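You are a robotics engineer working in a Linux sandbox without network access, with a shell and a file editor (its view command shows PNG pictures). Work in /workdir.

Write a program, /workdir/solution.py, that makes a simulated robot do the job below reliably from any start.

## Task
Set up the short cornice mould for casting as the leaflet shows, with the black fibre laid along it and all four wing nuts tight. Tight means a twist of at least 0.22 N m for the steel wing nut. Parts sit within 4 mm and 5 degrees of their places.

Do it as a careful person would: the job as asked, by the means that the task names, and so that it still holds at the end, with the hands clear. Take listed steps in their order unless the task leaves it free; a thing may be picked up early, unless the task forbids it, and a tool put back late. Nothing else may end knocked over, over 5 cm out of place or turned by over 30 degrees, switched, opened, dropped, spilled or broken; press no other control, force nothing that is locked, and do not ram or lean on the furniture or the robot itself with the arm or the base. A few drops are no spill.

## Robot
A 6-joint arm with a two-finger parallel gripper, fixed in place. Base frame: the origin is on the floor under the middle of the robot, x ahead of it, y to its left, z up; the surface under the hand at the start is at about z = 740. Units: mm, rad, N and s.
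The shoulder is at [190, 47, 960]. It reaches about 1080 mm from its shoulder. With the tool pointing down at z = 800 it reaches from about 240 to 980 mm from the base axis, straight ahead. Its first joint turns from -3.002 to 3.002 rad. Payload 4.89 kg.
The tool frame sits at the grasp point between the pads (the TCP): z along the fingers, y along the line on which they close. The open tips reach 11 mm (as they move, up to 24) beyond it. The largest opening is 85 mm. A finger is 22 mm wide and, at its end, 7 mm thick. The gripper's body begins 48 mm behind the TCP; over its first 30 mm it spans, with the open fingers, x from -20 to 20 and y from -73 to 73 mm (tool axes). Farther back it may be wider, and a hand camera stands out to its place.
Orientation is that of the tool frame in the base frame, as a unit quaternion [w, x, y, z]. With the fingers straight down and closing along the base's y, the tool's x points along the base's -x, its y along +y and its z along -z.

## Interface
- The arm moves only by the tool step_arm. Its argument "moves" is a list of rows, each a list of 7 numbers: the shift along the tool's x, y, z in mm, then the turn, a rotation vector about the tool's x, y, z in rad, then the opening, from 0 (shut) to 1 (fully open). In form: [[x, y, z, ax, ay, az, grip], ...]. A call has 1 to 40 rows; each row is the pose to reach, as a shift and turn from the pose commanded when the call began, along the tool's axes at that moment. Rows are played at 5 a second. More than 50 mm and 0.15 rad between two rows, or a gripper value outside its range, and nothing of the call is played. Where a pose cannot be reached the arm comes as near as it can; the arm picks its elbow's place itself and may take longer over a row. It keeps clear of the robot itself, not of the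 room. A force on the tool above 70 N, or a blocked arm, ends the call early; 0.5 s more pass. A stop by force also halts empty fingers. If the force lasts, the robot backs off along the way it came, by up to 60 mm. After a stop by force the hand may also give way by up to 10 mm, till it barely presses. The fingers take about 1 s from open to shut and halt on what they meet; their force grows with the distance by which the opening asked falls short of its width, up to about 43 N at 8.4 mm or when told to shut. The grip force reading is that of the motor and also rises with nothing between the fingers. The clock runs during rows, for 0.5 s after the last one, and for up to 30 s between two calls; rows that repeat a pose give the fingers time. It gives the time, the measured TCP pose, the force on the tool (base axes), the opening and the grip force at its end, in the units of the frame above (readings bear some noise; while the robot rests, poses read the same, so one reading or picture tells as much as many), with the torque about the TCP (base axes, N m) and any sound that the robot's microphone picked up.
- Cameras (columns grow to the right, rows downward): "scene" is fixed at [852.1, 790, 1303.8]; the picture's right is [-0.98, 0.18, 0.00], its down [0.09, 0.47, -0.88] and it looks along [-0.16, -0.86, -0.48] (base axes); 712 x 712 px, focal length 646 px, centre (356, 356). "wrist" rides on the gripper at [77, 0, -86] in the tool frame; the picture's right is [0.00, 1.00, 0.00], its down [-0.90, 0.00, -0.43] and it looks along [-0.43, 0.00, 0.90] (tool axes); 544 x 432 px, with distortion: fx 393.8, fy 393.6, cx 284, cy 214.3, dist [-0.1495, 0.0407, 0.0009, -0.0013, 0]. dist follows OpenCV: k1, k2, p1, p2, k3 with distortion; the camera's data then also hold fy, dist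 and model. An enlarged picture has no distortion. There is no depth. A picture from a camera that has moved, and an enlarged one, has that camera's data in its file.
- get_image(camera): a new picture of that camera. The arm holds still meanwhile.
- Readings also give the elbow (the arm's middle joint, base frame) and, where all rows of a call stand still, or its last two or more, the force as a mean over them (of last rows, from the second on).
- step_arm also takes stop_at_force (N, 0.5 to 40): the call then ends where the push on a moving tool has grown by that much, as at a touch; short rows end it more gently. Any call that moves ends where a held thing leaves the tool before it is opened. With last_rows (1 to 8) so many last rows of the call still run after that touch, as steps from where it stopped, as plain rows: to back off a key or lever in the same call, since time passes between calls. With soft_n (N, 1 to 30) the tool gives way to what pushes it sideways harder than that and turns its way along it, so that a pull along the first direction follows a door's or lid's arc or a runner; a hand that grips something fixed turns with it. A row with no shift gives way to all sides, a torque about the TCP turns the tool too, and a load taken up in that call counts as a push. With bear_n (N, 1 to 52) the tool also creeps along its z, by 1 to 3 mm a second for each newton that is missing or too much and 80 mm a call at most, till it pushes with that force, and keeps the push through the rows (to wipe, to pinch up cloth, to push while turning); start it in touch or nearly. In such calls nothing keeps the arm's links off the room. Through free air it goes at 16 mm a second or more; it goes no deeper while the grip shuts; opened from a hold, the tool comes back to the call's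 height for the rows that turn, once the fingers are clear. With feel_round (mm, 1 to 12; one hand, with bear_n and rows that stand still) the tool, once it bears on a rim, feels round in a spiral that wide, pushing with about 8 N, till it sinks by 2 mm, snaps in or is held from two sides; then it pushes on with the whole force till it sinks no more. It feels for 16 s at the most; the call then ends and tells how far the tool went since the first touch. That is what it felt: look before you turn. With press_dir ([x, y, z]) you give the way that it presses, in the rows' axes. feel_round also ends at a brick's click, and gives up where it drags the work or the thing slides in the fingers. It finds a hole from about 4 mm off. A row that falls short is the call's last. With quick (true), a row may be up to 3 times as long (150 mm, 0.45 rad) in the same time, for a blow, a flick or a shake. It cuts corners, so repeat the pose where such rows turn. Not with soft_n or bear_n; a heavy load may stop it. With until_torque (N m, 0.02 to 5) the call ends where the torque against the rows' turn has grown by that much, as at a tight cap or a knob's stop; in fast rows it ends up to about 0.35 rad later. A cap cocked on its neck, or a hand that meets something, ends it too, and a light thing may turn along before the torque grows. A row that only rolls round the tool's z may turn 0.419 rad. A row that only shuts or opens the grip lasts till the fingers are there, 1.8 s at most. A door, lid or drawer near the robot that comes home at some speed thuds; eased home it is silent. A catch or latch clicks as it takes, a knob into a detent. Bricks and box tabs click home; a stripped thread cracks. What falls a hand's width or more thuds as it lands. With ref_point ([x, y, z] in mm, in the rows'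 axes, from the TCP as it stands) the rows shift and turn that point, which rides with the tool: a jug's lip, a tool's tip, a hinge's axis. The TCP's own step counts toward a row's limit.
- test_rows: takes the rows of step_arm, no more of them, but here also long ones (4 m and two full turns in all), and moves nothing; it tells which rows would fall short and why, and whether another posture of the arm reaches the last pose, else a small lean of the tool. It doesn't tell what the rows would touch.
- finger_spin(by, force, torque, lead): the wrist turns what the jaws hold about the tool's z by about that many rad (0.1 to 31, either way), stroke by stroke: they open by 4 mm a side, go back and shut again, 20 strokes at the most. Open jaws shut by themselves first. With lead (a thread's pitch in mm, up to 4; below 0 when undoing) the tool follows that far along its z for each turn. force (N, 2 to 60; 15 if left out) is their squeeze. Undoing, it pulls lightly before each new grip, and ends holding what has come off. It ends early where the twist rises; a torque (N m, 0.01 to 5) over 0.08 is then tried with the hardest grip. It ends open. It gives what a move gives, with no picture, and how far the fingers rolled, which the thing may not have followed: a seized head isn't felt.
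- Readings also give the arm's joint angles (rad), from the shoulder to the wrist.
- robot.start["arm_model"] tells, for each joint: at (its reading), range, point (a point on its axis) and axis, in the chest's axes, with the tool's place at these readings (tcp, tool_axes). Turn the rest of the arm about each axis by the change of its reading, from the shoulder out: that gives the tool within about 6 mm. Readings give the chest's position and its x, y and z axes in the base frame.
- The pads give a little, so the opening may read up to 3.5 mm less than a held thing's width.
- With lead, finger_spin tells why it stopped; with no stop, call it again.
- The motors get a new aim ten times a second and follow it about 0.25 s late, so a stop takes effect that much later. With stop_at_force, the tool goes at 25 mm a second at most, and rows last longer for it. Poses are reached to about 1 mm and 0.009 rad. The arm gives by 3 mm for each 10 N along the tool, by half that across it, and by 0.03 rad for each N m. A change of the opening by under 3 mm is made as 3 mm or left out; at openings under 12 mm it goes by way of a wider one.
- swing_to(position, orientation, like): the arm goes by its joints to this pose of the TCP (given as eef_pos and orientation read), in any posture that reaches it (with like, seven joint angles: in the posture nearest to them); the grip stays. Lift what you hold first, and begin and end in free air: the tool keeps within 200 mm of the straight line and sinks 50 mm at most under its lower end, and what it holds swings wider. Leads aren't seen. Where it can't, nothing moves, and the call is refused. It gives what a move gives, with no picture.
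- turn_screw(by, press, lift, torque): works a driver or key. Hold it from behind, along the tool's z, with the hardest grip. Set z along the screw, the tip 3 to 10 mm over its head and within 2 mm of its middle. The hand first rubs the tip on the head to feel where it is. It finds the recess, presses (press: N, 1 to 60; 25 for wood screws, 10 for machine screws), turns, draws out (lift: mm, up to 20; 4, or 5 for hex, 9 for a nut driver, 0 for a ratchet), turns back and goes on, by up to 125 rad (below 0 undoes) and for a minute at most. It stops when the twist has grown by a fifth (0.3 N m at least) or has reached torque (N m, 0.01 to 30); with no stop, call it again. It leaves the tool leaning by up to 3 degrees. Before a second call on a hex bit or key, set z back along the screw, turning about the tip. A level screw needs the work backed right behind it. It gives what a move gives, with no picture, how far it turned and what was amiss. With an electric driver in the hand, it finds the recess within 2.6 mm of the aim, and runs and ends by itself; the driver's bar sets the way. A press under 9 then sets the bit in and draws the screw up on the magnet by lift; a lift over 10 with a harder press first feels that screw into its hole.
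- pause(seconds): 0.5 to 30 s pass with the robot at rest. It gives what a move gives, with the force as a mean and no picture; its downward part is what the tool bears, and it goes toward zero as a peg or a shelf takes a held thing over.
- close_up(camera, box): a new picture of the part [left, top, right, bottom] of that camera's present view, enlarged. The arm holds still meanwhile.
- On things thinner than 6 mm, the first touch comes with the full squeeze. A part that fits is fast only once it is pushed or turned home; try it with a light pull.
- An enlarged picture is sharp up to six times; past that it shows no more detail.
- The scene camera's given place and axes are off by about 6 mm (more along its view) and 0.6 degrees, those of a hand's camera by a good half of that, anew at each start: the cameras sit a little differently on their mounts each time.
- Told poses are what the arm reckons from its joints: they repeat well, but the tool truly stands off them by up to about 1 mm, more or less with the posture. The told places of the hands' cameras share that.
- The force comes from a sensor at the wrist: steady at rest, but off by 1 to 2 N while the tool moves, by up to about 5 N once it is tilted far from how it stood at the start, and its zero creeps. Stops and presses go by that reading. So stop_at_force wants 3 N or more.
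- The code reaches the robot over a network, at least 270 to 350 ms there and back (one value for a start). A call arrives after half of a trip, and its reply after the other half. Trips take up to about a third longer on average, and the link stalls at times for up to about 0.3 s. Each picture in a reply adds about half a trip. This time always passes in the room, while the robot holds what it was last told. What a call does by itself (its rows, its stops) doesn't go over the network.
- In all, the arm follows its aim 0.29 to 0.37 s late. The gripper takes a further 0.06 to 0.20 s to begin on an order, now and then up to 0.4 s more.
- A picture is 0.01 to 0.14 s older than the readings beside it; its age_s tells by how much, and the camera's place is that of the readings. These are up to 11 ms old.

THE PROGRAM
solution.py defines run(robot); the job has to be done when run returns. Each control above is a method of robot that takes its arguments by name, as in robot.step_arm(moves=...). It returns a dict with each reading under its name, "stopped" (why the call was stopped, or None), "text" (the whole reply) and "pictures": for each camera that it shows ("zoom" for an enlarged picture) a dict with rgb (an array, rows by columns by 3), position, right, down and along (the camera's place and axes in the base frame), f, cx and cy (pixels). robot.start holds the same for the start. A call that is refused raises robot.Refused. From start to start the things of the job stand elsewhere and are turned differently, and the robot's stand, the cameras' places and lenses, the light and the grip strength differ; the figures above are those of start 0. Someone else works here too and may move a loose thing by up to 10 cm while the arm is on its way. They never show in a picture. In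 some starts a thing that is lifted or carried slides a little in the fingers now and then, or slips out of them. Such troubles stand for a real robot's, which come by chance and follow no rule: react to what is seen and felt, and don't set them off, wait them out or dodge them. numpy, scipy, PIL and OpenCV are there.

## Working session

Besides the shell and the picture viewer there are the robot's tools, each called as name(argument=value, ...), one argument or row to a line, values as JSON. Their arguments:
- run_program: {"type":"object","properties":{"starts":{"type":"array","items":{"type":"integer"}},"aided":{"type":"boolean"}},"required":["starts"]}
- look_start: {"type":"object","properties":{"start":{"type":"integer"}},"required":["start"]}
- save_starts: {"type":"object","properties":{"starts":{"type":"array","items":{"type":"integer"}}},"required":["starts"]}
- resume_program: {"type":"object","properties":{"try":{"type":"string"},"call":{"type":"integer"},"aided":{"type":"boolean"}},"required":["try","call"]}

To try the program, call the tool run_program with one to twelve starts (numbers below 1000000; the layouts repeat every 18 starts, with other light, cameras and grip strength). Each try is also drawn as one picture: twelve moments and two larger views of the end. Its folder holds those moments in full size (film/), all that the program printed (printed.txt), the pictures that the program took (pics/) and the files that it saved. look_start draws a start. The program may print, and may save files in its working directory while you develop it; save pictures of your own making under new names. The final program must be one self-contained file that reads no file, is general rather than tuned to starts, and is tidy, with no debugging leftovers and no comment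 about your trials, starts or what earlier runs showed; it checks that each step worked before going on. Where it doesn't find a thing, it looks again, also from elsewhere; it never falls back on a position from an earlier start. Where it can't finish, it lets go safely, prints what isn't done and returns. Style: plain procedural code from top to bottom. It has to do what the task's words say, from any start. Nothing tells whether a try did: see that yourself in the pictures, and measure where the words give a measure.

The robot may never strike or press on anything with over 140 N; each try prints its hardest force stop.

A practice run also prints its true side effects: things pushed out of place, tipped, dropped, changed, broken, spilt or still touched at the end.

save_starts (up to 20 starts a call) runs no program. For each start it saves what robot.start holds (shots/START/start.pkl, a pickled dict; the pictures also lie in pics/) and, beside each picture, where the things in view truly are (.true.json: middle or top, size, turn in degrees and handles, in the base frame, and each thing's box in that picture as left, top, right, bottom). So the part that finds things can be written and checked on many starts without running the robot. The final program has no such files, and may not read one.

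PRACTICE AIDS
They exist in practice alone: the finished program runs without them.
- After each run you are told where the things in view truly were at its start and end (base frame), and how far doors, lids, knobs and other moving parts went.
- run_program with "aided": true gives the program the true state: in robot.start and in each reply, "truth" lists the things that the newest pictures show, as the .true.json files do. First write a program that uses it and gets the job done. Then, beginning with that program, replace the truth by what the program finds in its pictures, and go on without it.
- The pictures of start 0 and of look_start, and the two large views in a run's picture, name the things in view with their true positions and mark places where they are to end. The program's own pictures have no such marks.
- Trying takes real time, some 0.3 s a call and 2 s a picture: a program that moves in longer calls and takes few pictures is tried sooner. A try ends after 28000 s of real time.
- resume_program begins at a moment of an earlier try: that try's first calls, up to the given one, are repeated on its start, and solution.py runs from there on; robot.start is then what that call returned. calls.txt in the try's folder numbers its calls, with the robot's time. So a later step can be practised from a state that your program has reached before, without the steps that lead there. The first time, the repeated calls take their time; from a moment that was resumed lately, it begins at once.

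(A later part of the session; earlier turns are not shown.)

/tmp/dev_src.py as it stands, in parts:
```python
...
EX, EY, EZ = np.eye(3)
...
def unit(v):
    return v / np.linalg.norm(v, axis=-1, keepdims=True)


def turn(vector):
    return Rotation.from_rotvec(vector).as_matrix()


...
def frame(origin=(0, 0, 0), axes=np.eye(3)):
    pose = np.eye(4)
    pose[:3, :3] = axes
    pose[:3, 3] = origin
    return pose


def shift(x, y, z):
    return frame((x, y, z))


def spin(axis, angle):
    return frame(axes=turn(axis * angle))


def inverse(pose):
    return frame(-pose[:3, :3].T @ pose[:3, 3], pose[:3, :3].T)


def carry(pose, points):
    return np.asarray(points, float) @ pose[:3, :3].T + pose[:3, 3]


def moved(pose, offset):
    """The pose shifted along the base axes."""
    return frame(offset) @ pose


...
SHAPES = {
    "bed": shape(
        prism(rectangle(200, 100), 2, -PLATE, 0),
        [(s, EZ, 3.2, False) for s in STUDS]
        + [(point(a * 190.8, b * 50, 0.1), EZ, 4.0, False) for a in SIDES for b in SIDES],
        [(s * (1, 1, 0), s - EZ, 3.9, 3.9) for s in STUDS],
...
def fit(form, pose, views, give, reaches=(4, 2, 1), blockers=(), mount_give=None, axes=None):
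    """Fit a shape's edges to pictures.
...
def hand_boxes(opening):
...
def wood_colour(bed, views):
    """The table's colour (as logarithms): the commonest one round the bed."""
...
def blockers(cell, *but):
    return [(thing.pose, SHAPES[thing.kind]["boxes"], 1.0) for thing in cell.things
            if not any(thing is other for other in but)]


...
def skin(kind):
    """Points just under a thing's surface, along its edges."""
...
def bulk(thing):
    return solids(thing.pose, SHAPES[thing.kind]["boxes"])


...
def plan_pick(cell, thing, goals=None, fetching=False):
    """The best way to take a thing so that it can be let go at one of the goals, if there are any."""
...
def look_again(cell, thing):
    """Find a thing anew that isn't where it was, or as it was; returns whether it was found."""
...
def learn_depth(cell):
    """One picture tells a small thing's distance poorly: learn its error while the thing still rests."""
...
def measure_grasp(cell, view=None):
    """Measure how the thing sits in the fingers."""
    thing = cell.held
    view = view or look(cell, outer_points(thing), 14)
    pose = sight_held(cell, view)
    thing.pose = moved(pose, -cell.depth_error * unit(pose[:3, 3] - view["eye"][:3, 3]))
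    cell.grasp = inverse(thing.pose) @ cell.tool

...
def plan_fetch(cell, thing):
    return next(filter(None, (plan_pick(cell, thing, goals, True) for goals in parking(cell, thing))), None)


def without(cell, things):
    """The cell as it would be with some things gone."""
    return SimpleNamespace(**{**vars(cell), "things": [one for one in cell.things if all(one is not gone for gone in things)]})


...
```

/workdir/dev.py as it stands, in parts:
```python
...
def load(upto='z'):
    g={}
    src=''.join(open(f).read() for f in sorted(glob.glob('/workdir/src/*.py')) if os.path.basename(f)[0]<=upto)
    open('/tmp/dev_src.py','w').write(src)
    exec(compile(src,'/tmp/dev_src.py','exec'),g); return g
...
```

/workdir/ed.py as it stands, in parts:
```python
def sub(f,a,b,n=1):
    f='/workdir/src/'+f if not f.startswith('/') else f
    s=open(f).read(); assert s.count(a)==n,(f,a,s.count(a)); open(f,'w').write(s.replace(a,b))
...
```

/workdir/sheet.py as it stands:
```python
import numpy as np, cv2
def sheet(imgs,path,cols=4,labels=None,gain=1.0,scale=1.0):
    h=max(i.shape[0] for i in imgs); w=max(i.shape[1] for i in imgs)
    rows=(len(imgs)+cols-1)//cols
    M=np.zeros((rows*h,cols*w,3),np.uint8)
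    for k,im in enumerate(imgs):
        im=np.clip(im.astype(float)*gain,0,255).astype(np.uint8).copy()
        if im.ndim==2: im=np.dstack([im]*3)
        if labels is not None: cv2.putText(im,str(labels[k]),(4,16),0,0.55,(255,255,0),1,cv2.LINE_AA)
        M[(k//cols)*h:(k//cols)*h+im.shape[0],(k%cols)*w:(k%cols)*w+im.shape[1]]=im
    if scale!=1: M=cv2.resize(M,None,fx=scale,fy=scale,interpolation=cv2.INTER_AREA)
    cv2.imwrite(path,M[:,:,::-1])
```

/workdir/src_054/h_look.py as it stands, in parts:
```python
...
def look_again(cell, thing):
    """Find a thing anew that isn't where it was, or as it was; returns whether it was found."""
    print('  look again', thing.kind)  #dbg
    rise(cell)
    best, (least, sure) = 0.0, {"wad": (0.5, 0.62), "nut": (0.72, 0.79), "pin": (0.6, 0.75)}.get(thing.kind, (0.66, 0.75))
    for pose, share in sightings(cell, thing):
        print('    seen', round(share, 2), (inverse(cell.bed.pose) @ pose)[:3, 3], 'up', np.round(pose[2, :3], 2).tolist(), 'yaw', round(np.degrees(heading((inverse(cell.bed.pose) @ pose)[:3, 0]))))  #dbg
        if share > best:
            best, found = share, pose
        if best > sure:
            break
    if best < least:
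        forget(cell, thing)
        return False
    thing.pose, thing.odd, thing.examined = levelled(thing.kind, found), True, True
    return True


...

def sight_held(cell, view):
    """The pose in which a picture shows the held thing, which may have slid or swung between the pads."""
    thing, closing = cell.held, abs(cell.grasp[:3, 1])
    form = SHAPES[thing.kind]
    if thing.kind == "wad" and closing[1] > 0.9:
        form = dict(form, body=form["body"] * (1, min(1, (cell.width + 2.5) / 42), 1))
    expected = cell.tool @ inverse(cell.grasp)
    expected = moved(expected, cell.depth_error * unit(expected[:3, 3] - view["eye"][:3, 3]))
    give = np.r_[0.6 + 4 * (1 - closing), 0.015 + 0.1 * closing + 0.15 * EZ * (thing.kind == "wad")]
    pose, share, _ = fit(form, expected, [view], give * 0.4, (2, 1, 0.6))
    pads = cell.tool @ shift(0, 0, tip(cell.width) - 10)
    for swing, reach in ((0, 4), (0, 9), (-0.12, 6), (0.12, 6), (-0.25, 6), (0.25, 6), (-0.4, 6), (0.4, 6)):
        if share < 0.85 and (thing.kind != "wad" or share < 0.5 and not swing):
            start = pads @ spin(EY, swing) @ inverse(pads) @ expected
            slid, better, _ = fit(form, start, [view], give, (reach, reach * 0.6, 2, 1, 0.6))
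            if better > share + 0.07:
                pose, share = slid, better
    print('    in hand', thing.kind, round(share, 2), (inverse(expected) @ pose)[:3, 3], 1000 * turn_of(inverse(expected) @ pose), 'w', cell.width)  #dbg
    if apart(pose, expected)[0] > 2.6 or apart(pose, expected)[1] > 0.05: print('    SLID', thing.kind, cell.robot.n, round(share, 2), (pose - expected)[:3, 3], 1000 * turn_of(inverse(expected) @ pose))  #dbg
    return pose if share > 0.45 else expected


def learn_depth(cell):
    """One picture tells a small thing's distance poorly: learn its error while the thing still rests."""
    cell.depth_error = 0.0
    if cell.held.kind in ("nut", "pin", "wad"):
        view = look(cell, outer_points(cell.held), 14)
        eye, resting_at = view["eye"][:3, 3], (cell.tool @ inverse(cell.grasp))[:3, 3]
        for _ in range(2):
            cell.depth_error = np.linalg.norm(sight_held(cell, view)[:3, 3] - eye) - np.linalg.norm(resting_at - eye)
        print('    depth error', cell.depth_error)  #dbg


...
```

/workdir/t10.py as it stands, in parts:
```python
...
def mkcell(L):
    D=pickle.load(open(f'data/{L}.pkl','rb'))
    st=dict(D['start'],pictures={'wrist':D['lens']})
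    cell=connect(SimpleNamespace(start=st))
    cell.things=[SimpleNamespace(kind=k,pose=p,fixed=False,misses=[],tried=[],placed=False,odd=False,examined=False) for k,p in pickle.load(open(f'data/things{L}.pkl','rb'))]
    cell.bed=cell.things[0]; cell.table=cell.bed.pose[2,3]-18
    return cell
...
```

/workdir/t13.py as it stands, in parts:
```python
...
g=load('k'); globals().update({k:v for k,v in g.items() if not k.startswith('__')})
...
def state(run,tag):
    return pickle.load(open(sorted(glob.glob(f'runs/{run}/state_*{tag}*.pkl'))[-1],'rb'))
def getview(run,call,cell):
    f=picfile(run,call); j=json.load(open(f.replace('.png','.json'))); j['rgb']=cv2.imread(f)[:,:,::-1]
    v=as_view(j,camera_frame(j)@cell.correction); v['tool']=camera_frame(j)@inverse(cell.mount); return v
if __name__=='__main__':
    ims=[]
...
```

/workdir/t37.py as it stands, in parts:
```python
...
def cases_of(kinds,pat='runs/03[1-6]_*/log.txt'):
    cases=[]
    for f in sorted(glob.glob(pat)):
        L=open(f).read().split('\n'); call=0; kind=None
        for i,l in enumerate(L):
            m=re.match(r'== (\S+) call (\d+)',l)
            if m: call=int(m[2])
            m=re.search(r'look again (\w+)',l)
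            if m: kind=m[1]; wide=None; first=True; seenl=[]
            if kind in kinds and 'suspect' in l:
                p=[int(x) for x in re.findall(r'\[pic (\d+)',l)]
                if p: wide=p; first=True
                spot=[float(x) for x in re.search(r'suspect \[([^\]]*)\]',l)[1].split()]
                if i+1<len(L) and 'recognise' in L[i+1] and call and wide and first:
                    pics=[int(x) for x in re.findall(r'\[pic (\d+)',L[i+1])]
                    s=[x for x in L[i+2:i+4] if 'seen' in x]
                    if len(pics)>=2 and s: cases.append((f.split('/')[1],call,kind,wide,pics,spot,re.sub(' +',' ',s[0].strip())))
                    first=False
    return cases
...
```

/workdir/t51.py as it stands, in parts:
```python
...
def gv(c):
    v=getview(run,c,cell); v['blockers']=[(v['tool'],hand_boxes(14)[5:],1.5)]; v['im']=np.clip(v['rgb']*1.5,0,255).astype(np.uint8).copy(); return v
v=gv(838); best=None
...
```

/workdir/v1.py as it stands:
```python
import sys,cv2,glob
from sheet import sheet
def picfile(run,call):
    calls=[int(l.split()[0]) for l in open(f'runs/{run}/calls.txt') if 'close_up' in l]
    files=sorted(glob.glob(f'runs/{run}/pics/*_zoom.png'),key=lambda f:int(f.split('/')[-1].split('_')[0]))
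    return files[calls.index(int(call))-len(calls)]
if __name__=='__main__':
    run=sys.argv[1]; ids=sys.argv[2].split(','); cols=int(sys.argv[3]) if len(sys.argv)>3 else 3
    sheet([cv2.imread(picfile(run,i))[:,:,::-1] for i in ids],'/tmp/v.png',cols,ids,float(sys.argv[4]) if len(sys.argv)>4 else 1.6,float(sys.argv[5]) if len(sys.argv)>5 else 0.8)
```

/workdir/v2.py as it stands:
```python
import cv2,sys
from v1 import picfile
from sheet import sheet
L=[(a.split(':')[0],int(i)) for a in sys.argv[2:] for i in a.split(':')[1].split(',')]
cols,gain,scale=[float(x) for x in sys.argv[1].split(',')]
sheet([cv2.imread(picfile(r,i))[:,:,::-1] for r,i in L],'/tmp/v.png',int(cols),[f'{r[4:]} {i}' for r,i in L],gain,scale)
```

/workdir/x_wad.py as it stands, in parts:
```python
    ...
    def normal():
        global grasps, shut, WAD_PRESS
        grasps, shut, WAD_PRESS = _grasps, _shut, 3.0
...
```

```bash
cd /workdir && cat > t52.py <<'EOF'
# replay of in-hand pin measures; usage: t52.py out.pkl
import sys,re
from t13 import *
from multiprocessing import Pool
def nums(s): return np.array([float(x) for x in s.split()])
def cases(run):
    L=open(f'runs/{run}/log.txt').read().split('\n'); out=[]; cur=None; st=None; dirty=False; pic=None
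    for l in L:
        m=re.match(r'== (\S+) call (\d+)',l)
        if m: st=f'runs/{run}/state_{int(m[2]):04d}_{m[1]}.pkl'; dirty=False; cur=None
        p=re.findall(r'\[pic (\d+) \]',l)
        if 'look again' in l or 'LOST' in l: dirty=True; cur=None
        if 'pick ' in l:
            cur=None
            if 'pick pin' in l and not dirty: cur=dict(run=run,st=st,pics=[],old=[]); out.append(cur)
            dirty=True
        if cur is not None:
            m=re.search(r'refit pin [\d.]+ \[(.*?)\] \[(.*?)\]',l)
            if m: cur['d']=frame(nums(m[1]),turn(nums(m[2])/1000))
            m=re.search(r'in hand pin ([\d.]+) \[(.*?)\] \[(.*?)\] w ([\d.]+)',l)
            if m and p: cur['pics'].append((int(p[-1]),float(m[4]))); cur['old'].append((float(m[1]),round(np.linalg.norm(nums(m[3])))))
    return [c for c in out if c['pics'] and 'd' in c and c['st']]
def replay(c):
    cell,places,n=pickle.load(open(c['st'],'rb')); cell.robot=SimpleNamespace(n=0); log=[]
    g['print']=lambda *a,**k: log.append(a) if a[0].strip()=='in hand' else None
    res=[]
    for i,(pic,w) in enumerate(c['pics']):
        v=getview(c['run'],pic,cell); cell.tool=v['tool']; cell.width=w; v['blockers']=[(cell.tool,hand_boxes(w)[5:],1.5)]
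        g['look']=lambda *a,**k: v
        if i==0:
            thing=min([t for t in cell.things if t.kind=='pin'],key=lambda t:np.linalg.norm(t.pose[:3,3]-cell.tool[:3,3]))
            thing.pose=thing.pose@c['d']; Lc=inverse(cell.tool)@thing.pose
            head=carry(Lc,(0,0,40))*(1,0,1); z=unit(Lc[:3,2]*(1,0,1)); Lc=frame(head-40*z,np.array([np.cross(EY,z),EY,z]).T)
            cell.held,cell.grasp=thing,inverse(Lc); first=Lc
            learn_depth(cell); res.append((pic,round(float(log[-1][2]),2),round(float(cell.depth_error),1)))
        else:
            thing.pose=cell.tool@inverse(cell.grasp); measure_grasp(cell,v); now=inverse(cell.grasp)
            res.append((pic,round(float(log[-1][2]),2),round(float(np.arccos(min(1,now[:3,2]@first[:3,2]))),2),round(float(np.linalg.norm((now-first)[:3,3])),1)))
    return c['run'],res
if __name__=='__main__':
    runs=[f.split('/')[1] for p in ('033','035','040','042') for f in sorted(glob.glob(f'runs/{p}_*/log.txt'))]
    C=[c for r in runs for c in cases(r)]
    cv2.setNumThreads(1)
    with Pool(8) as P: R=P.map(replay,C)
    pickle.dump(R,open(sys.argv[1],'wb')); print(len(R))
    for run,res in R:
        if abs(res[0][2])>4 or any(r[2]>0.12 or r[3]>6 for r in res[1:]): print(run,res)
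EOF
nproc; time OMP_NUM_THREADS=1 python3 t52.py /tmp/old.pkl
```

```text
2
166
033_start74 [(784, 0.97, 0.2), (787, 0.97, 0.01, 1.1), (789, 0.97, 0.0, 1.0), (791, 0.98, 0.0, 1.3), (798, 0.66, 0.19, 12.9)]
033_start75 [(887, 0.94, 4.2), (890, 0.94, 0.01, 0.4), (892, 1.0, 0.01, 1.1), (894, 1.0, 0.0, 1.2)]
033_start81 [(1074, 0.96, 1.6), (1077, 0.97, 0.01, 0.9), (1079, 0.99, 0.03, 0.8), (1081, 0.97, 0.03, 1.4), (1086, 0.9, 0.43, 23.5)]
033_start85 [(890, 0.86, 13.3), (893, 0.86, 0.01, 1.4), (895, 0.96, 0.0, 6.6), (897, 1.0, 0.0, 7.4)]
035_start90 [(791, 0.94, 1.6), (794, 0.98, 0.01, 0.8), (796, 1.0, 0.01, 0.8), (798, 1.0, 0.02, 1.2), (805, 0.68, 0.3, 15.6)]
035_start90 [(843, 0.92, 8.1), (846, 0.98, 0.01, 0.5), (848, 0.98, 0.01, 1.3), (850, 1.0, 0.01, 1.9)]
035_start95 [(1027, 0.49, 10.4), (1030, 0.91, 0.04, 0.7), (1032, 1.0, 0.03, 2.4), (1034, 1.0, 0.03, 3.9)]
035_start98 [(920, 0.71, 13.5), (923, 0.86, 0.03, 0.7), (925, 0.95, 0.05, 0.8), (927, 1.0, 0.05, 1.3), (933, 0.95, 0.27, 16.9)]
035_start99 [(798, 0.93, 1.8), (801, 0.99, 0.0, 1.1), (803, 0.97, 0.01, 1.2), (805, 0.98, 0.01, 1.3), (812, 0.82, 0.42, 21.9)]
040_start120 [(794, 0.92, 1.9), (797, 0.94, 0.0, 0.5), (799, 1.0, 0.01, 0.5), (801, 1.0, 0.0, 0.7), (805, 1.0, 0.04, 3.9), (809, 1.0, 0.04, 4.1), (815, 0.6, 0.24, 14.3)]
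040_start121 [(901, 1.0, 14.3), (904, 0.93, 0.02, 0.3), (906, 0.98, 0.02, 8.8), (908, 1.0, 0.01, 9.4)]
040_start131 [(890, 0.55, 9.3), (893, 1.0, 0.03, 1.4), (895, 1.0, 0.03, 2.9), (897, 1.0, 0.02, 3.8), (904, 0.88, 0.3, 15.1)]
042_start150 [(866, 0.58, 8.1), (869, 0.95, 0.02, 1.0), (871, 0.97, 0.03, 1.7), (873, 1.0, 0.03, 2.5)]
042_start150 [(894, 0.89, 7.1), (897, 0.88, 0.03, 1.2), (899, 0.95, 0.02, 1.0), (901, 0.98, 0.02, 1.3)]
042_start152 [(923, 0.64, 15.1), (926, 0.97, 0.03, 8.0), (928, 0.98, 0.02, 9.1), (930, 1.0, 0.02, 9.4)]
042_start156 [(803, 0.91, 0.9), (806, 0.86, 0.0, 0.6), (808, 0.97, 0.0, 0.9), (810, 0.98, 0.01, 1.4), (817, 0.62, 0.29, 14.7)]
042_start157 [(896, 0.93, 14.8), (899, 0.9, 0.03, 0.4), (901, 0.95, 0.03, 6.3), (903, 0.98, 0.03, 7.0)]
real	0m21.383s
user	0m27.494s
sys	0m3.631s
```

```bash
cd /workdir && cat > /tmp/e.py <<'EOF'
from ed import *
sub('h_look.py','''def sight_held(cell, view):
    """The pose in which a picture shows the held thing, which may have slid or swung between the pads."""
    thing, closing = cell.held, abs(cell.grasp[:3, 1])
    form = SHAPES[thing.kind]
''','''SWINGS = ((0, 4), (0, 9), (-0.12, 6), (0.12, 6), (-0.25, 6), (0.25, 6), (-0.4, 6), (0.4, 6))


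def sight_held(cell, view, swings=SWINGS):
    """The pose in which a picture shows the held thing, which may have slid or swung between the pads.

    A pin whose shank is out of sight would look swung, so what hides the shank is allowed for.
    """
    thing, closing = cell.held, abs(cell.grasp[:3, 1])
    form, cover = SHAPES[thing.kind], blockers(cell, thing) if thing.kind == "pin" else ()
''',1)
sub('h_look.py','''give * 0.4, (2, 1, 0.6))''','''give * 0.4, (2, 1, 0.6), cover)''',1)
sub('h_look.py','''    for swing, reach in ((0, 4), (0, 9), (-0.12, 6), (0.12, 6), (-0.25, 6), (0.25, 6), (-0.4, 6), (0.4, 6)):''','''    for swing, reach in swings:''',1)
sub('h_look.py','''(reach, reach * 0.6, 2, 1, 0.6))''','''(reach, reach * 0.6, 2, 1, 0.6), cover)''',1)
sub('h_look.py','''            cell.depth_error = np.linalg.norm(sight_held(cell, view)[:3, 3] - eye) - np.linalg.norm(resting_at - eye)
''','''            seen_at = sight_held(cell, view, swings=())[:3, 3]
            cell.depth_error = np.clip(np.linalg.norm(seen_at - eye) - np.linalg.norm(resting_at - eye), -4, 4)
''',1)
EOF
PYTHONPATH=. python3 /tmp/e.py && sed -i 's/abs(res\[0\]\[2\])>4/abs(res[0][2])>3.9/' t52.py && time OMP_NUM_THREADS=1 python3 t52.py /tmp/new.pkl; python3 - <<'EOF'
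import pickle,numpy as np
for f in ('old','new'):
    R=pickle.load(open(f'/tmp/{f}.pkl','rb'))
    print(f,'depth',np.percentile([r[0][2] for _,r in R],[0,5,50,95,100]),'shift@align',np.percentile([r[3][3] for _,r in R if len(r)>3],[50,90,98,100]),'turn',np.percentile([r[3][2] for _,r in R if len(r)>3],[50,90,98,100]),'share',np.percentile([x[1] for _,r in R for x in r[1:4]],[0,2,10,50]))
EOF
```

```text
166
035_start100 [(796, 0.99, 2.5), (799, 1.0, 0.01, 0.8), (801, 1.0, 0.01, 0.8), (803, 1.0, 0.01, 1.0), (810, 0.96, 0.04, 1.7), (813, 1.0, 0.11, 2.5), (818, 1.0, 0.13, 2.4)]
old depth [-2.3  -0.4   1.15  7.85 15.1 ] shift@align [1.1   1.89  6.472 9.4  ] turn [0.01 0.02 0.03 0.07] share [0.83 0.88 0.93 0.98]
new depth [-2.    -0.4    0.8    2.475  3.2  ] shift@align [1.1   1.5   2.456 4.6  ] turn [0.01 0.02 0.03 0.07] share [0.83 0.88 0.93 0.98]
real	0m18.374s
user	0m30.759s
sys	0m1.598s
```

```bash
cd /workdir; python3 v2.py 5,1.6,0.5 054_start189:1002,1004,1011,1020,1024,1030,1040,1042,1049,1051,1052,1054,1058,1060,1064,1066,1072,1074,1078,1205
```

```text
(no output)
```

View /tmp/v.png

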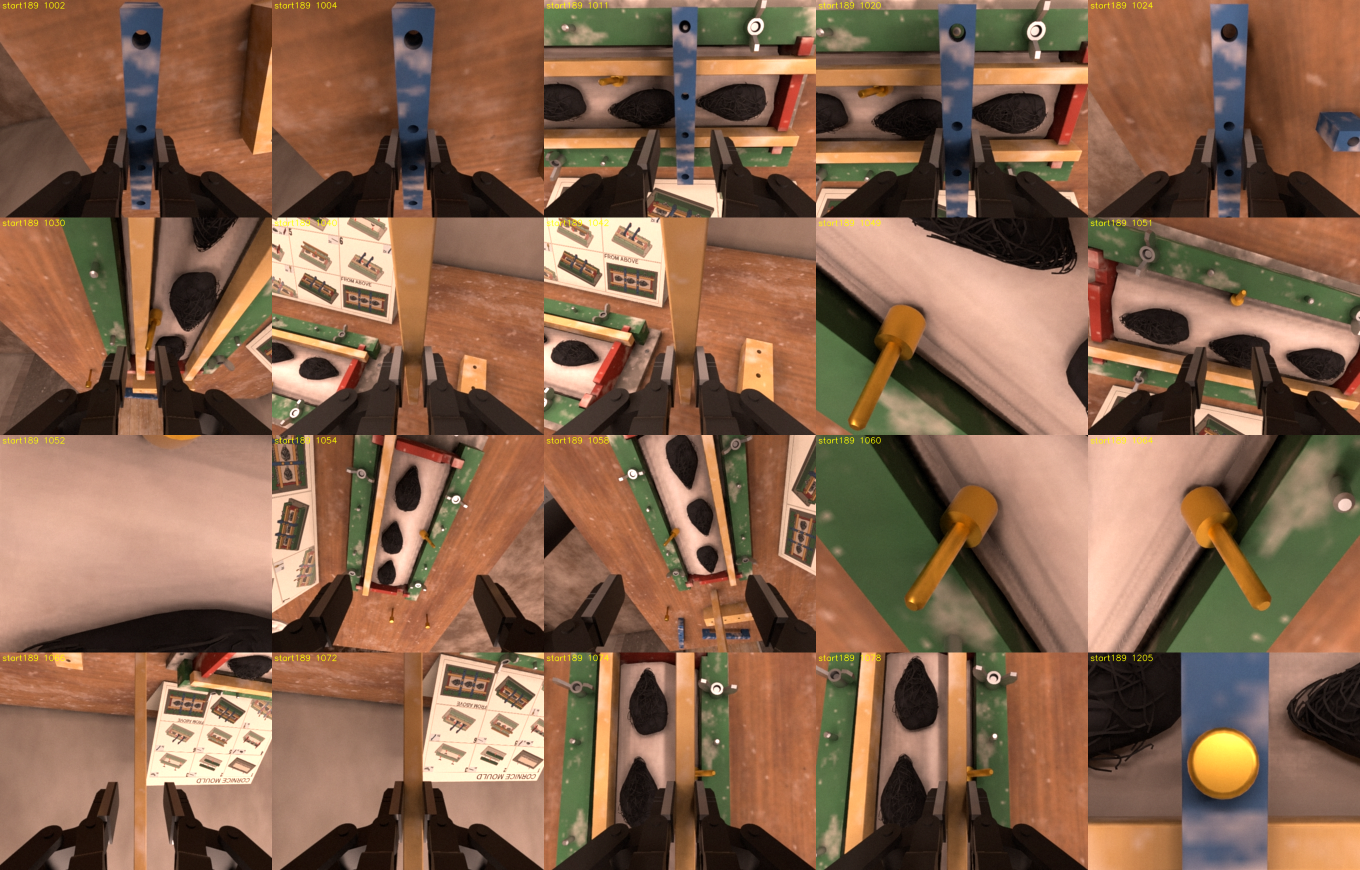

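```bash
cd /workdir && cat t48.py; cat > t53.py <<'EOF'
# plans for pins that lean head-down on a rule or a lath inside the mould
from t13 import *
import sys
def lean_pose(cell,x,side,yhead,yedge,zedge,yaw):
    """head on the core at yhead, shank over an edge"""
    bed=bulk(cell.bed)
    for z in np.arange(50,15,-0.5):
        top=np.array([0,yhead,z]); e=np.array([0,yedge,zedge]); d=e-top
        a=np.arctan2(d[2],d[1])+np.arcsin(3.4/np.linalg.norm(d))
        ax=turn(EZ*yaw)@np.array([0,np.cos(a),np.sin(a)])
        zz=-ax; xx=unit(np.cross(EZ,zz)); P=frame(top-47*zz,np.array([xx,np.cross(zz,xx),zz]).T)
        pts=carry(P,skin('pin')); prof=np.interp(abs(pts[:,1]),[0,10,27,36,40,46,49,52,60],[31,30.6,27.8,25.4,24.2,22.3,20.6,18,18])
        if (pts[:,2]-prof).min()<0.3: break
    return cell.bed.pose@shift(x,0,0)@spin(EZ,0 if side>0 else np.pi)@P,np.degrees(a)
for run in sys.argv[1:]:
    cell,places,n=state(run,'near_right_pin')
    thing=[t for t in cell.things if t.kind=='pin' and not t.placed][0]; thing.odd=True
    covers=[p for p in places[::-1] if p.done and p.kind in ('pin','bridge','lath')]
    for name,yedge,zedge,heads in (('rule',60,42,(36,40,44,48)),('lath',34,56,(14,20,26))):
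        for side in (-1,1):
            out=[]
            for yh in heads:
                thing.pose,a=lean_pose(cell,20,side,yh,yedge,zedge,0.0)
                r=None
                for count in (0,2,5,6,7):
                    p=plan_pick(without(cell,[c.thing for c in covers[:count]]),thing,fetching=True)
                    if p: r=(count,round(float(p.cost),1),round(float(p.grasp.width))); break
                out.append((yh,round(a),r))
            print(run,name,side,out,flush=True)
EOF
time python3 t53.py 042_start153 2>&1 | tail
```

```text
from t13 import *
import multiprocessing as mp, copy
def floor(y):
    return np.interp(abs(y),[0,10,20,27,36,46,49,52,60],[30.5,30.4,29.2,27.5,25.1,22,20.3,17.8,17.8])
def rest(kind,seed):
    rng=np.random.default_rng(seed); pts=skin(kind)
    com={'nut':np.array([0,0,6.5]),'pin':np.array([0,0,33.])}[kind]
    side=rng.choice([-1,1])
    pose=frame((rng.uniform(-135,135),side*rng.uniform(38,50),50),Rotation.random(random_state=seed).as_matrix())@frame(-com)
    def settle_(P):
        s=pts@P[:,:3,:3].swapaxes(1,2)+P[:,None,:3,3]
        dy=np.maximum(0,(side*s[...,1]).max(1)-59.2); P=P.copy(); P[:,1,3]-=side*dy; s[...,1]-=side*dy[:,None]
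        P[:,2,3]+=(floor(s[...,1])+0.8-s[...,2]).max(1)
        return P,(P[:,:3,:3]@com+P[:,:3,3])[:,2]
    for it in range(int(rng.integers(25,120))):
        st=np.tile(np.eye(4),(30,1,1)); st[1:,:3,:3]=turn(rng.normal(size=(29,3))*0.05); st[1:,:3,3]=rng.normal(size=(29,3))*0.4
        P,z=settle_(pose@frame(com)@st@frame(-com)); pose=P[z.argmin()]
    return pose
CASES={'nut':[('040_start128','near_left_wing'),('040_start120','near_left_wing'),('040_start123','near_right_wing'),('040_start131','far_right_wing')],
       'pin':[('040_start128','far_right_pin'),('040_start120','far_left_pin'),('040_start123','near_right_pin'),('040_start131','near_left_pin')]}
def one(a):
    kind,seed=a; cell,places,n=state(*CASES[kind][seed%4])
    thing=[t for t in cell.things if t.kind==kind and not t.placed][0]
    q=rest(kind,seed); thing.pose=cell.bed.pose@q; thing.odd=True; thing.tried=[]
    if kind=='pin':
        cell=without(cell,[p.thing for p in places if p.done and p.kind in ('pin','bridge','lath')])
        if any(gap(bulk(thing),bulk(t))<-1 for t in cell.things if t.kind in('wad','stop')): return None
    t=time.process_time(); plan=plan_pick(cell,thing,None,True)
    return seed,carry(q,skin(kind).mean(0)).round(),plan and (round(plan.cost,1),round(plan.grasp.width),plan.opening),round(time.process_time()-t,1)
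if __name__=='__main__':
    for kind in sys.argv[1].split(','):
        R=[r for r in mp.Pool().map(one,[(kind,s) for s in range(int(sys.argv[2]))]) if r]
        print(kind,sum(bool(r[2]) for r in R),'of',len(R),'cpu',np.mean([r[3] for r in R]),max(r[3] for r in R),'costs',np.percentile([r[2][0] for r in R if r[2]],[10,50,90]))
        print([(r[0],*r[1].astype(int).tolist()) for r in R if not r[2]][:14]); print([r[2][1] for r in R if r[2]])
042_start153 rule -1 [(36, 38, (6, 17.2, 14)), (40, 48, (6, 20.7, 14)), (44, 60, (6, 21.4, 10)), (48, 70, (6, 23.1, 10))]
042_start153 rule 1 [(36, 38, (7, 17.7, 14)), (40, 48, (7, 22.0, 14)), (44, 60, (7, 21.6, 10)), (48, 70, (7, 23.2, 10))]
042_start153 lath -1 [(14, 58, (6, 18.2, 15)), (20, 70, (6, 17.7, 15)), (26, 81, (6, 16.0, 14))]
042_start153 lath 1 [(14, 58, (7, 18.4, 15)), (20, 70, (7, 17.7, 15)), (26, 81, (7, 16.3, 14))]
real	0m53.312s
user	0m51.658s
sys	0m0.195s
```

```bash
cd /workdir && cat > t54.py <<'EOF'
from t13 import *
from t10 import mkcell
from dev import draw
c9=mkcell(9); run='054_start189'
V=[getview(run,c,c9) for c in (1060,1062,1064)]
B=c9.bed.pose; best=(0,)
for yh in (-40,-46,-52):
  for a in (0.5,0.8,1.1):
    ax=np.array([0,-np.cos(a),np.sin(a)]); zz=-ax; xx=EX
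    P=B@frame(np.array([17,yh,28])-47*zz,np.array([xx,np.cross(zz,xx),zz]).T)
    p,s,m=fit(SHAPES['pin'],P,V,(8,8,8,0.3,0.3,0.1),(12,8,5,3,2,1),(),(2,2,3,0.005,0.005,0.005))
    if s>best[0]: best=s,p
L=inverse(B)@best[1]; print(best[0],'tip',L[:3,3],'top',carry(L,(0,0,47)),'axis',L[:3,2]); pickle.dump(L,open('/tmp/L.pkl','wb'))
cell,places,n=state('042_start153','near_right_pin')
thing=[t for t in cell.things if t.kind=='pin' and not t.placed][0]; thing.odd=True
covers=[p for p in places[::-1] if p.done and p.kind in ('pin','bridge','lath')]
for d in ((0,0,0),(0,1,0),(0,-1,0),(0,0,-1.5),(0,0,1.5)):
    thing.pose=cell.bed.pose@shift(*d)@L
    p=plan_pick(without(cell,[c.thing for c in covers[:6]]),thing,fetching=True)
    print(d,p and (round(float(p.cost),1),round(float(p.grasp.width)),p.opening,(inverse(cell.bed.pose)@thing.pose@p.grasp.pose)[:3,2:].T))
EOF
python3 t54.py; grep -n "def skin" -A22 src/e_find.py
```

```text
0.8903225806451613 tip [ 18.7 -67.2  68.3] top [ 18.9 -45.2  26.8] axis [ 0.   0.5 -0.9]
(0, 0, 0) (22.1, 14, np.float64(33.99249543864024), array([[ -0. ,  -0.7,  -0.7],
       [ 18.9, -36. ,  60.9]]))
(0, 1, 0) (20.9, 14, np.float64(18.992495438640255), array([[  0. ,   0. ,  -1. ],
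       [ 18.8, -47.3,  52.5]]))
(0, -1, 0) (22.3, 14, np.float64(33.992495438640226), array([[ -0. ,  -0.7,  -0.7],
       [ 18.9, -37. ,  60.9]]))
(0, 0, -1.5) (22.4, 14, np.float64(33.99249543864021), array([[ -0. ,  -0.7,  -0.7],
       [ 18.9, -36. ,  59.4]]))
(0, 0, 1.5) (21.2, 14, np.float64(33.992495438640255), array([[ -0. ,  -0.3,  -0.9],
       [ 18.9, -42.3,  64.1]]))
291:def skin(kind):
292-    """Points just under a thing's surface, along its edges."""
293-    form = SHAPES[kind]
294-    points = [0.92 * spot + 0.08 * form["body"].mean(0) for spot in form["body"]]
295-    for a, b, one, other in form["edges"]:
296-        count = int(np.linalg.norm(b - a) / 25) + 1
297-        points += [a + (k + 0.5) / count * (b - a) - 0.8 * (one + other) for k in range(count)]
298-    for a, b, ra, rb in form["cones"]:
299-        ring = [a + share * (b - a) + (ra + share * (rb - ra) - 0.8) * (turn(EZ * k) @ EX)
300-                for share in (0.08, 0.5, 0.92) for k in np.arange(8) * np.pi / 4]
301-        points += ring[-2:] if kind == "rule" else ring
302-    return np.array(points)
303-
304-
305-def relief(cell, thing):
306-    """A map of the heights on which a thing could have come to lie: the table, and all that stands on it."""
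307-    heights = np.full((400, 600), -300, np.float32)
308-    tops = [(carry(cell.bed.pose, corners(TABLE_TOP[None]))[0], cell.table)] + [
309-        (points, points[:, 2].max()) for pose, boxes, _ in blockers(cell, thing) for points in carry(pose, corners(boxes))]
310-    for points, top in sorted(tops, key=lambda pair: pair[1]):
311-        cv2.fillConvexPoly(heights, cv2.convexHull(map_spots(cell, points).astype(np.int32)), float(top))
312-    return cv2.dilate(heights, np.ones((5, 5) if thing.kind in ("nut", "pin") else (11, 11)))
313-
```

```bash
cd /workdir && sed -n 313,473p src/e_find.py
```

```text
TABLE_TOP = box(650, (-270, 450), 0)


def map_spots(cell, points):
    return carry(inverse(cell.bed.pose), points)[..., :2] / 2.5 + (300, 160)


def coverage(cell, stack, points, poses):
    """For each pose: the mean tint on a thing's points, less a penalty where it lies under the table or floats."""
    spots = points @ poses[:, :3, :3].swapaxes(1, 2) + poses[:, None, :3, 3]
    floating = (spots[..., 2] - sample(cell.relief, map_spots(cell, spots))).min(1) - 3
    sunk = cell.table - spots[..., 2].min(1)
    return support(stack, spots).mean(1) - np.clip(np.maximum(floating, sunk) / 30, 0, 1)


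def creases(view):
    """For each of eight directions: how far each pixel is from a colour step across it."""
    smooth = cv2.GaussianBlur(view["soft"], (0, 0), 1.5)
    right, down = 2 * cv2.Sobel(smooth, -1, 1, 0), 2 * cv2.Sobel(smooth, -1, 0, 1)
    plain = cv2.Canny(right.astype(np.int16), down.astype(np.int16), 12, 24, L2gradient=True) == 0
    across = np.arctan2(np.sum(2 * right * down, -1), np.sum(right ** 2 - down ** 2, -1)) / 2
    others = [np.uint8(plain | (abs(wrap(across - k * np.pi / 8, np.pi)) > 0.3)) for k in range(8)]
    return np.minimum([cv2.distanceTransform(mask, cv2.DIST_L2, 3) for mask in others], 1000)


@functools.lru_cache(maxsize=None)
def wire(kind):
    """Points on a thing's edges, the edges' directions there, and the normals of the two faces."""
    parts = []
    for a, b, one, other in SHAPES[kind]["edges"]:
        count = round(min(np.linalg.norm(b - a) / 7, np.linalg.norm(b - a) ** 0.5 / 2.2))
        parts += [(a + (k + 0.5) / count * (b - a), unit(b - a), one, other) for k in range(count)]
    for centre, axis, radius, hollow in SHAPES[kind]["rings"]:
        parts += [(centre + radius * spoke, np.cross(axis, spoke), axis, axis if hollow else spoke)
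                  for spoke in turn(np.outer(np.arange(10) * np.pi / 5, EZ)) @ EX]
    return np.float32(parts).transpose(1, 2, 0)


def agreement(fields, parts, poses, slack=1.2):
    """For each pose: how well a thing's edges lie on the creases of some pictures, give or take some slack."""
    (spots, ways, *normals), shares = parts, []
    for view, field in fields:
        relative = np.float32(inverse(view["eye"]) @ poses)[:, :3]
        axes, origin = relative[..., :3], relative[..., 3:]
        eye = -np.sum(axes * origin, 1)
        seen = np.maximum(*(eye @ normal - np.sum(normal * spots, 0) for normal in normals)) > 0
        (x, y, z), (u, v, w) = (axes @ spots + origin).swapaxes(0, 1), (axes @ ways).swapaxes(0, 1)
        scale = np.float32(view["f"]) / np.maximum(z, 1)
        way = np.round(np.arctan2(u * z - x * w, y * w - v * z) * (8 / np.pi)).astype(np.int32) & 7
        column, row = (np.clip(a * scale + float(middle + 0.5), 0, size - 1).astype(np.int32)
                       for a, middle, size in zip((x, y), view["centre"], field.shape[:0:-1]))
        shares.append(np.sum(seen / (1 + (field[way, row, column] / (scale * slack)) ** 2), 1) / (seen.sum(1) + 0.01))
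    return np.mean(shares, 0)


def climb(merit, points, poses, strides):
    """Let each pose of a thing with these points climb, by random steps, to where a measure of merit is highest."""
    centre = frame(points.mean(0))
    spread = points.var(0)
    levers = np.sqrt(spread.sum() - spread)
    for stride in strides:
        steps = np.tile(np.eye(4), (40, 1, 1))
        change = RANDOM.normal(size=(39, 6)) * stride * (RANDOM.random((39, 6)) < 0.5)
        steps[1:, :3, :3], steps[1:, :3, 3] = turn(np.clip(change[:, 3:] / levers, -0.7, 0.7)), change[:, :3]
        trials = poses[:, None] @ (centre @ steps @ inverse(centre))
        scores = merit(trials.reshape(-1, 4, 4)).reshape(len(poses), -1)
        poses = trials[np.arange(len(poses)), scores.argmax(1)]
    order = np.argsort(-scores.max(1))
    return poses[order], scores.max(1)[order]


def suspects(cell, thing, stack, grid):
    """Rough poses, with their scores, at which a thing may lie; the likeliest first."""
    points, levels = skin(thing.kind), np.arange(5, 110, 8)
    size = np.sort(np.ptp(points, axis=0))
    ceiling = sample(cell.relief, map_spots(cell, grid.points)) - cell.table + size[1]
    volume = np.array([cv2.blur(footprint(grid, stack, (level,), 0.5), (3, 3)) * (level < ceiling) for level in levels])
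    weights = np.clip(volume, 0.01, 1).astype(float).ravel() ** 5
    level, row, column = np.unravel_index(RANDOM.choice(len(weights), 9000, p=weights / weights.sum()), volume.shape)
    poses = np.tile(np.eye(4), (len(level), 1, 1))
    poses[:, :3, :3] = Rotation.from_quat(RANDOM.normal(size=(len(level), 4))).as_matrix()
    poses[:, :3, 3] = grid.points[row, column] + np.outer(levels[level], EZ) - poses[:, :3, :3] @ points.mean(0)
    merit = functools.partial(coverage, cell, stack, points[::2])
    poses = poses[np.argsort(-merit(poses))]
    poses = np.array([thing.pose, *poses[spaced(poses, points.mean(0), size[2], 8)[:48]]])
    poses, scores = climb(merit, points, poses, np.geomspace(size[2] / 10 + 3, 0.8, 36))
    return [(poses[k], scores[k]) for k in spaced(poses, points.mean(0), size[2], 1)[:4]]


def spaced(poses, centre, distance, most):
    """The numbers of those poses that have fewer than so many earlier ones within a distance."""
    spots, kept = poses[:1000, :3, :3] @ centre + poses[:1000, :3, 3], []
    for number, spot in enumerate(spots):
        if np.sum(np.linalg.norm(spots[kept] - spot, axis=1) < distance) < most:
            kept.append(number)
    return kept


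def recognise(cell, thing, guess, stack, views):
    """Try a thing all ways round at a rough pose; returns the pose that the pictures bear out best, and how well.

    A thing with straight edges is told by these more than by its tint.
    """
    kind, points = thing.kind, skin(thing.kind)
    centre, size = frame(points.mean(0)), np.ptp(points, axis=0).max()
    fields = [(view, creases(view)) for view in views if kind not in ("wad", "pin")]

    def merit(poses, slack=1.2):
        edges = agreement(fields, wire(kind), poses, slack) if fields else 0
        return edges + 0.5 * coverage(cell, stack, points[::1 + (size > 100)], poses)

    if kind == "wad":
        spot = carry(guess, points.mean(0))
        ground = max(cell.table, sample(cell.relief, map_spots(cell, spot[None]))[0])
        poses = np.array([frame(np.r_[spot[:2], z + centre[2, 3]]) @ spin(EZ, yaw) @ inverse(centre)
                          for z in {cell.table, ground} for yaw in np.arange(10) * np.pi / 5])
        poses = climb(merit, points, poses, np.geomspace(2.5, 0.6, 10))[0]
    else:
        ways = [spin(EZ, yaw) @ spin(EX, roll) for yaw in (0, np.pi) for roll in np.arange(12) * np.pi / 6]
        if size > 100:
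            ways = [shift(x, 0, 0) @ way for x in (0, -size / 5, size / 5) for way in ways]
        ways += [frame(axes=axes) for axes in Rotation.from_quat(RANDOM.normal(size=(60, 4))).as_matrix()]
        poses = np.array([guess @ centre @ way @ inverse(centre) for way in ways])
        if size > 100:
            poses = climb(functools.partial(merit, slack=4), points, poses, np.geomspace(size / 8, 3, 22))[0][:40]
        poses = climb(merit, points, poses, np.geomspace(6, 0.6, 24))[0]
        if size > 100:
            flips = [poses[0] @ centre @ spin(axis, np.pi) @ inverse(centre) for axis in np.eye(3)]
            poses = climb(merit, points, np.array([*flips, *poses[:9]]), np.geomspace(5, 0.6, 20))[0]
    options, tried = [], []
    for pose in (upright(kind, pose) for pose in poses):
        if len(tried) < 12 and all(np.any(np.array(misfit(kind, pose, other)) > (12, 0.17)) for other in tried):
            tried.append(pose)
            pose, share, _ = fit(SHAPES[kind], pose, views, (4, 4, 4, 0.2, 0.2, 0.2),
                                 (7, 5, 3, 2, 1)[{"wad": 0, "nut": 2}.get(kind, 1):], blockers(cell, thing))
            options.append((share + merit(pose[None])[0], share, pose))
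    print('    recognise', thing.kind, [(round(float(o[0]), 2), round(float(o[1]), 2)) for o in options])  #dbg
    _, share, pose = max(options, key=lambda option: option[0])
    if kind == "nut":
        shown = [in_sight(view, carry(pose, wire(kind)[0].T), blockers(cell, thing), -2) for view in views]
        edges = sum(seen.mean() * agreement([field], wire(kind)[..., seen], pose[None])[0] for seen, field in zip(shown, fields))
        share = (share + edges / max(np.mean(shown, 1).sum(), 1.2)) / 2
    return grooved(cell, pose, views, thing) if kind == "rule" else pose, share


def upright(kind, pose):
    """A lath is the same upside down: of its two poses, the one with the top up."""
    return pose @ shift(0, 0, 20) @ spin(EX, np.pi) if kind == "lath" and pose[2, 2] < 0 else pose


def nearest_variant(kind, pose, other):
    """Of the poses in which a thing fills the same place, the one that is most like another."""
    error = inverse(pose) @ other
    yaw = np.arctan2(error[1, 0] - error[0, 1], error[0, 0] + error[1, 1])
    return pose @ spin(EZ, yaw if kind == "pin" else yaw - wrap(yaw, 2 * np.pi / SYMMETRY[kind]))


def misfit(kind, pose, other):
    return apart(nearest_variant(kind, pose, other), other)
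```

```bash
cd /workdir && cat > t55.py <<'EOF'
from t13 import *
run='054_start189'
cell,places,n=state('042_start153','near_right_pin'); cell.correction=np.eye(4)
j=lambda c: getview(run,c,cell)
j0=json.load(open(picfile(run,1054).replace('.png','.json')))
V=[j(c) for c in (1054,1056,1058,1051)]
covers=[p for p in places[::-1] if p.done and p.kind in ('pin','bridge','lath')]
for v in V: v['blockers']=[(v['tool'],hand_boxes(85)[5:],1.5)]
rule=places[1].thing
p,s,m=fit(SHAPES['rule'],rule.pose,V,(3,3,2,0.001,0.001,0.01),(8,5,3,2,1),(),(4,4,6,0.01,0.01,0.01)); print(s,(p-rule.pose)[:3,3],m[:3,3])
cell.correction=m; D=p@inverse(rule.pose)
cell=without(cell,[c.thing for c in covers[:6]])
for t in cell.things: t.pose=D@t.pose
thing=[t for t in cell.things if t.kind=='pin' and not t.placed][0]; thing.odd=True
thing.pose=cell.bed.pose@shift(0,12,4)@pickle.load(open('/tmp/L.pkl','rb'))
def gv(c):
    v=j(c); v['blockers']=[(v['tool'],hand_boxes(85)[5:],1.5)]; return v
cell.wood=wood_colour(cell.bed.pose,[gv(c) for c in (869,875,881,887)])
calls=iter([1054,1056,1058,1060,1062,1064]); g['look']=lambda *a,**k: gv(next(calls)); g['visit']=lambda *a,**k: True; g['rise']=lambda c:None
print(look_again(cell,thing)); L=inverse(cell.bed.pose)@thing.pose; print('tip',L[:3,3],'top',carry(L,(0,0,47)))
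p=plan_pick(cell,thing,fetching=True); print(p and p.cost)
p=plan_fetch(cell,thing); print(p and p.cost)
rng=np.random.default_rng(0); P0=thing.pose; out=[]
for k in range(16):
    thing.pose=moved(P0,rng.normal(size=3)*1.5); p=plan_pick(cell,thing,fetching=True); out.append(p and round(float(p.cost)))
print(out)
EOF
python3 t55.py 2>&1 | tail -12 | cut -c1-250
```

```text
0.7884615384615384 [ 0.98 -1.38  0.38] [ 1.83 -1.27 -2.59]
  look again pin
    suspect [ 16.63 -68.45  63.93] 0.77
    recognise pin [(1.19, 0.81), (0.6, 0.35), (0.6, 0.33), (0.62, 0.34), (0.51, 0.28), (0.68, 0.39), (0.68, 0.42), (0.67, 0.4), (0.65, 0.39), (0.69, 0.45), (0.74, 0.51), (0.66, 0.47)]
    seen 0.81 [ 17.62 -67.9   64.46] up [0.4, 0.24, -0.88] yaw 124
True
tip [ 17.62 -67.9   64.46] top [ 17.91 -45.96  22.9 ]
None
None
[None, None, 21, None, None, None, None, None, None, None, None, None, None, None, 19, 29]
```

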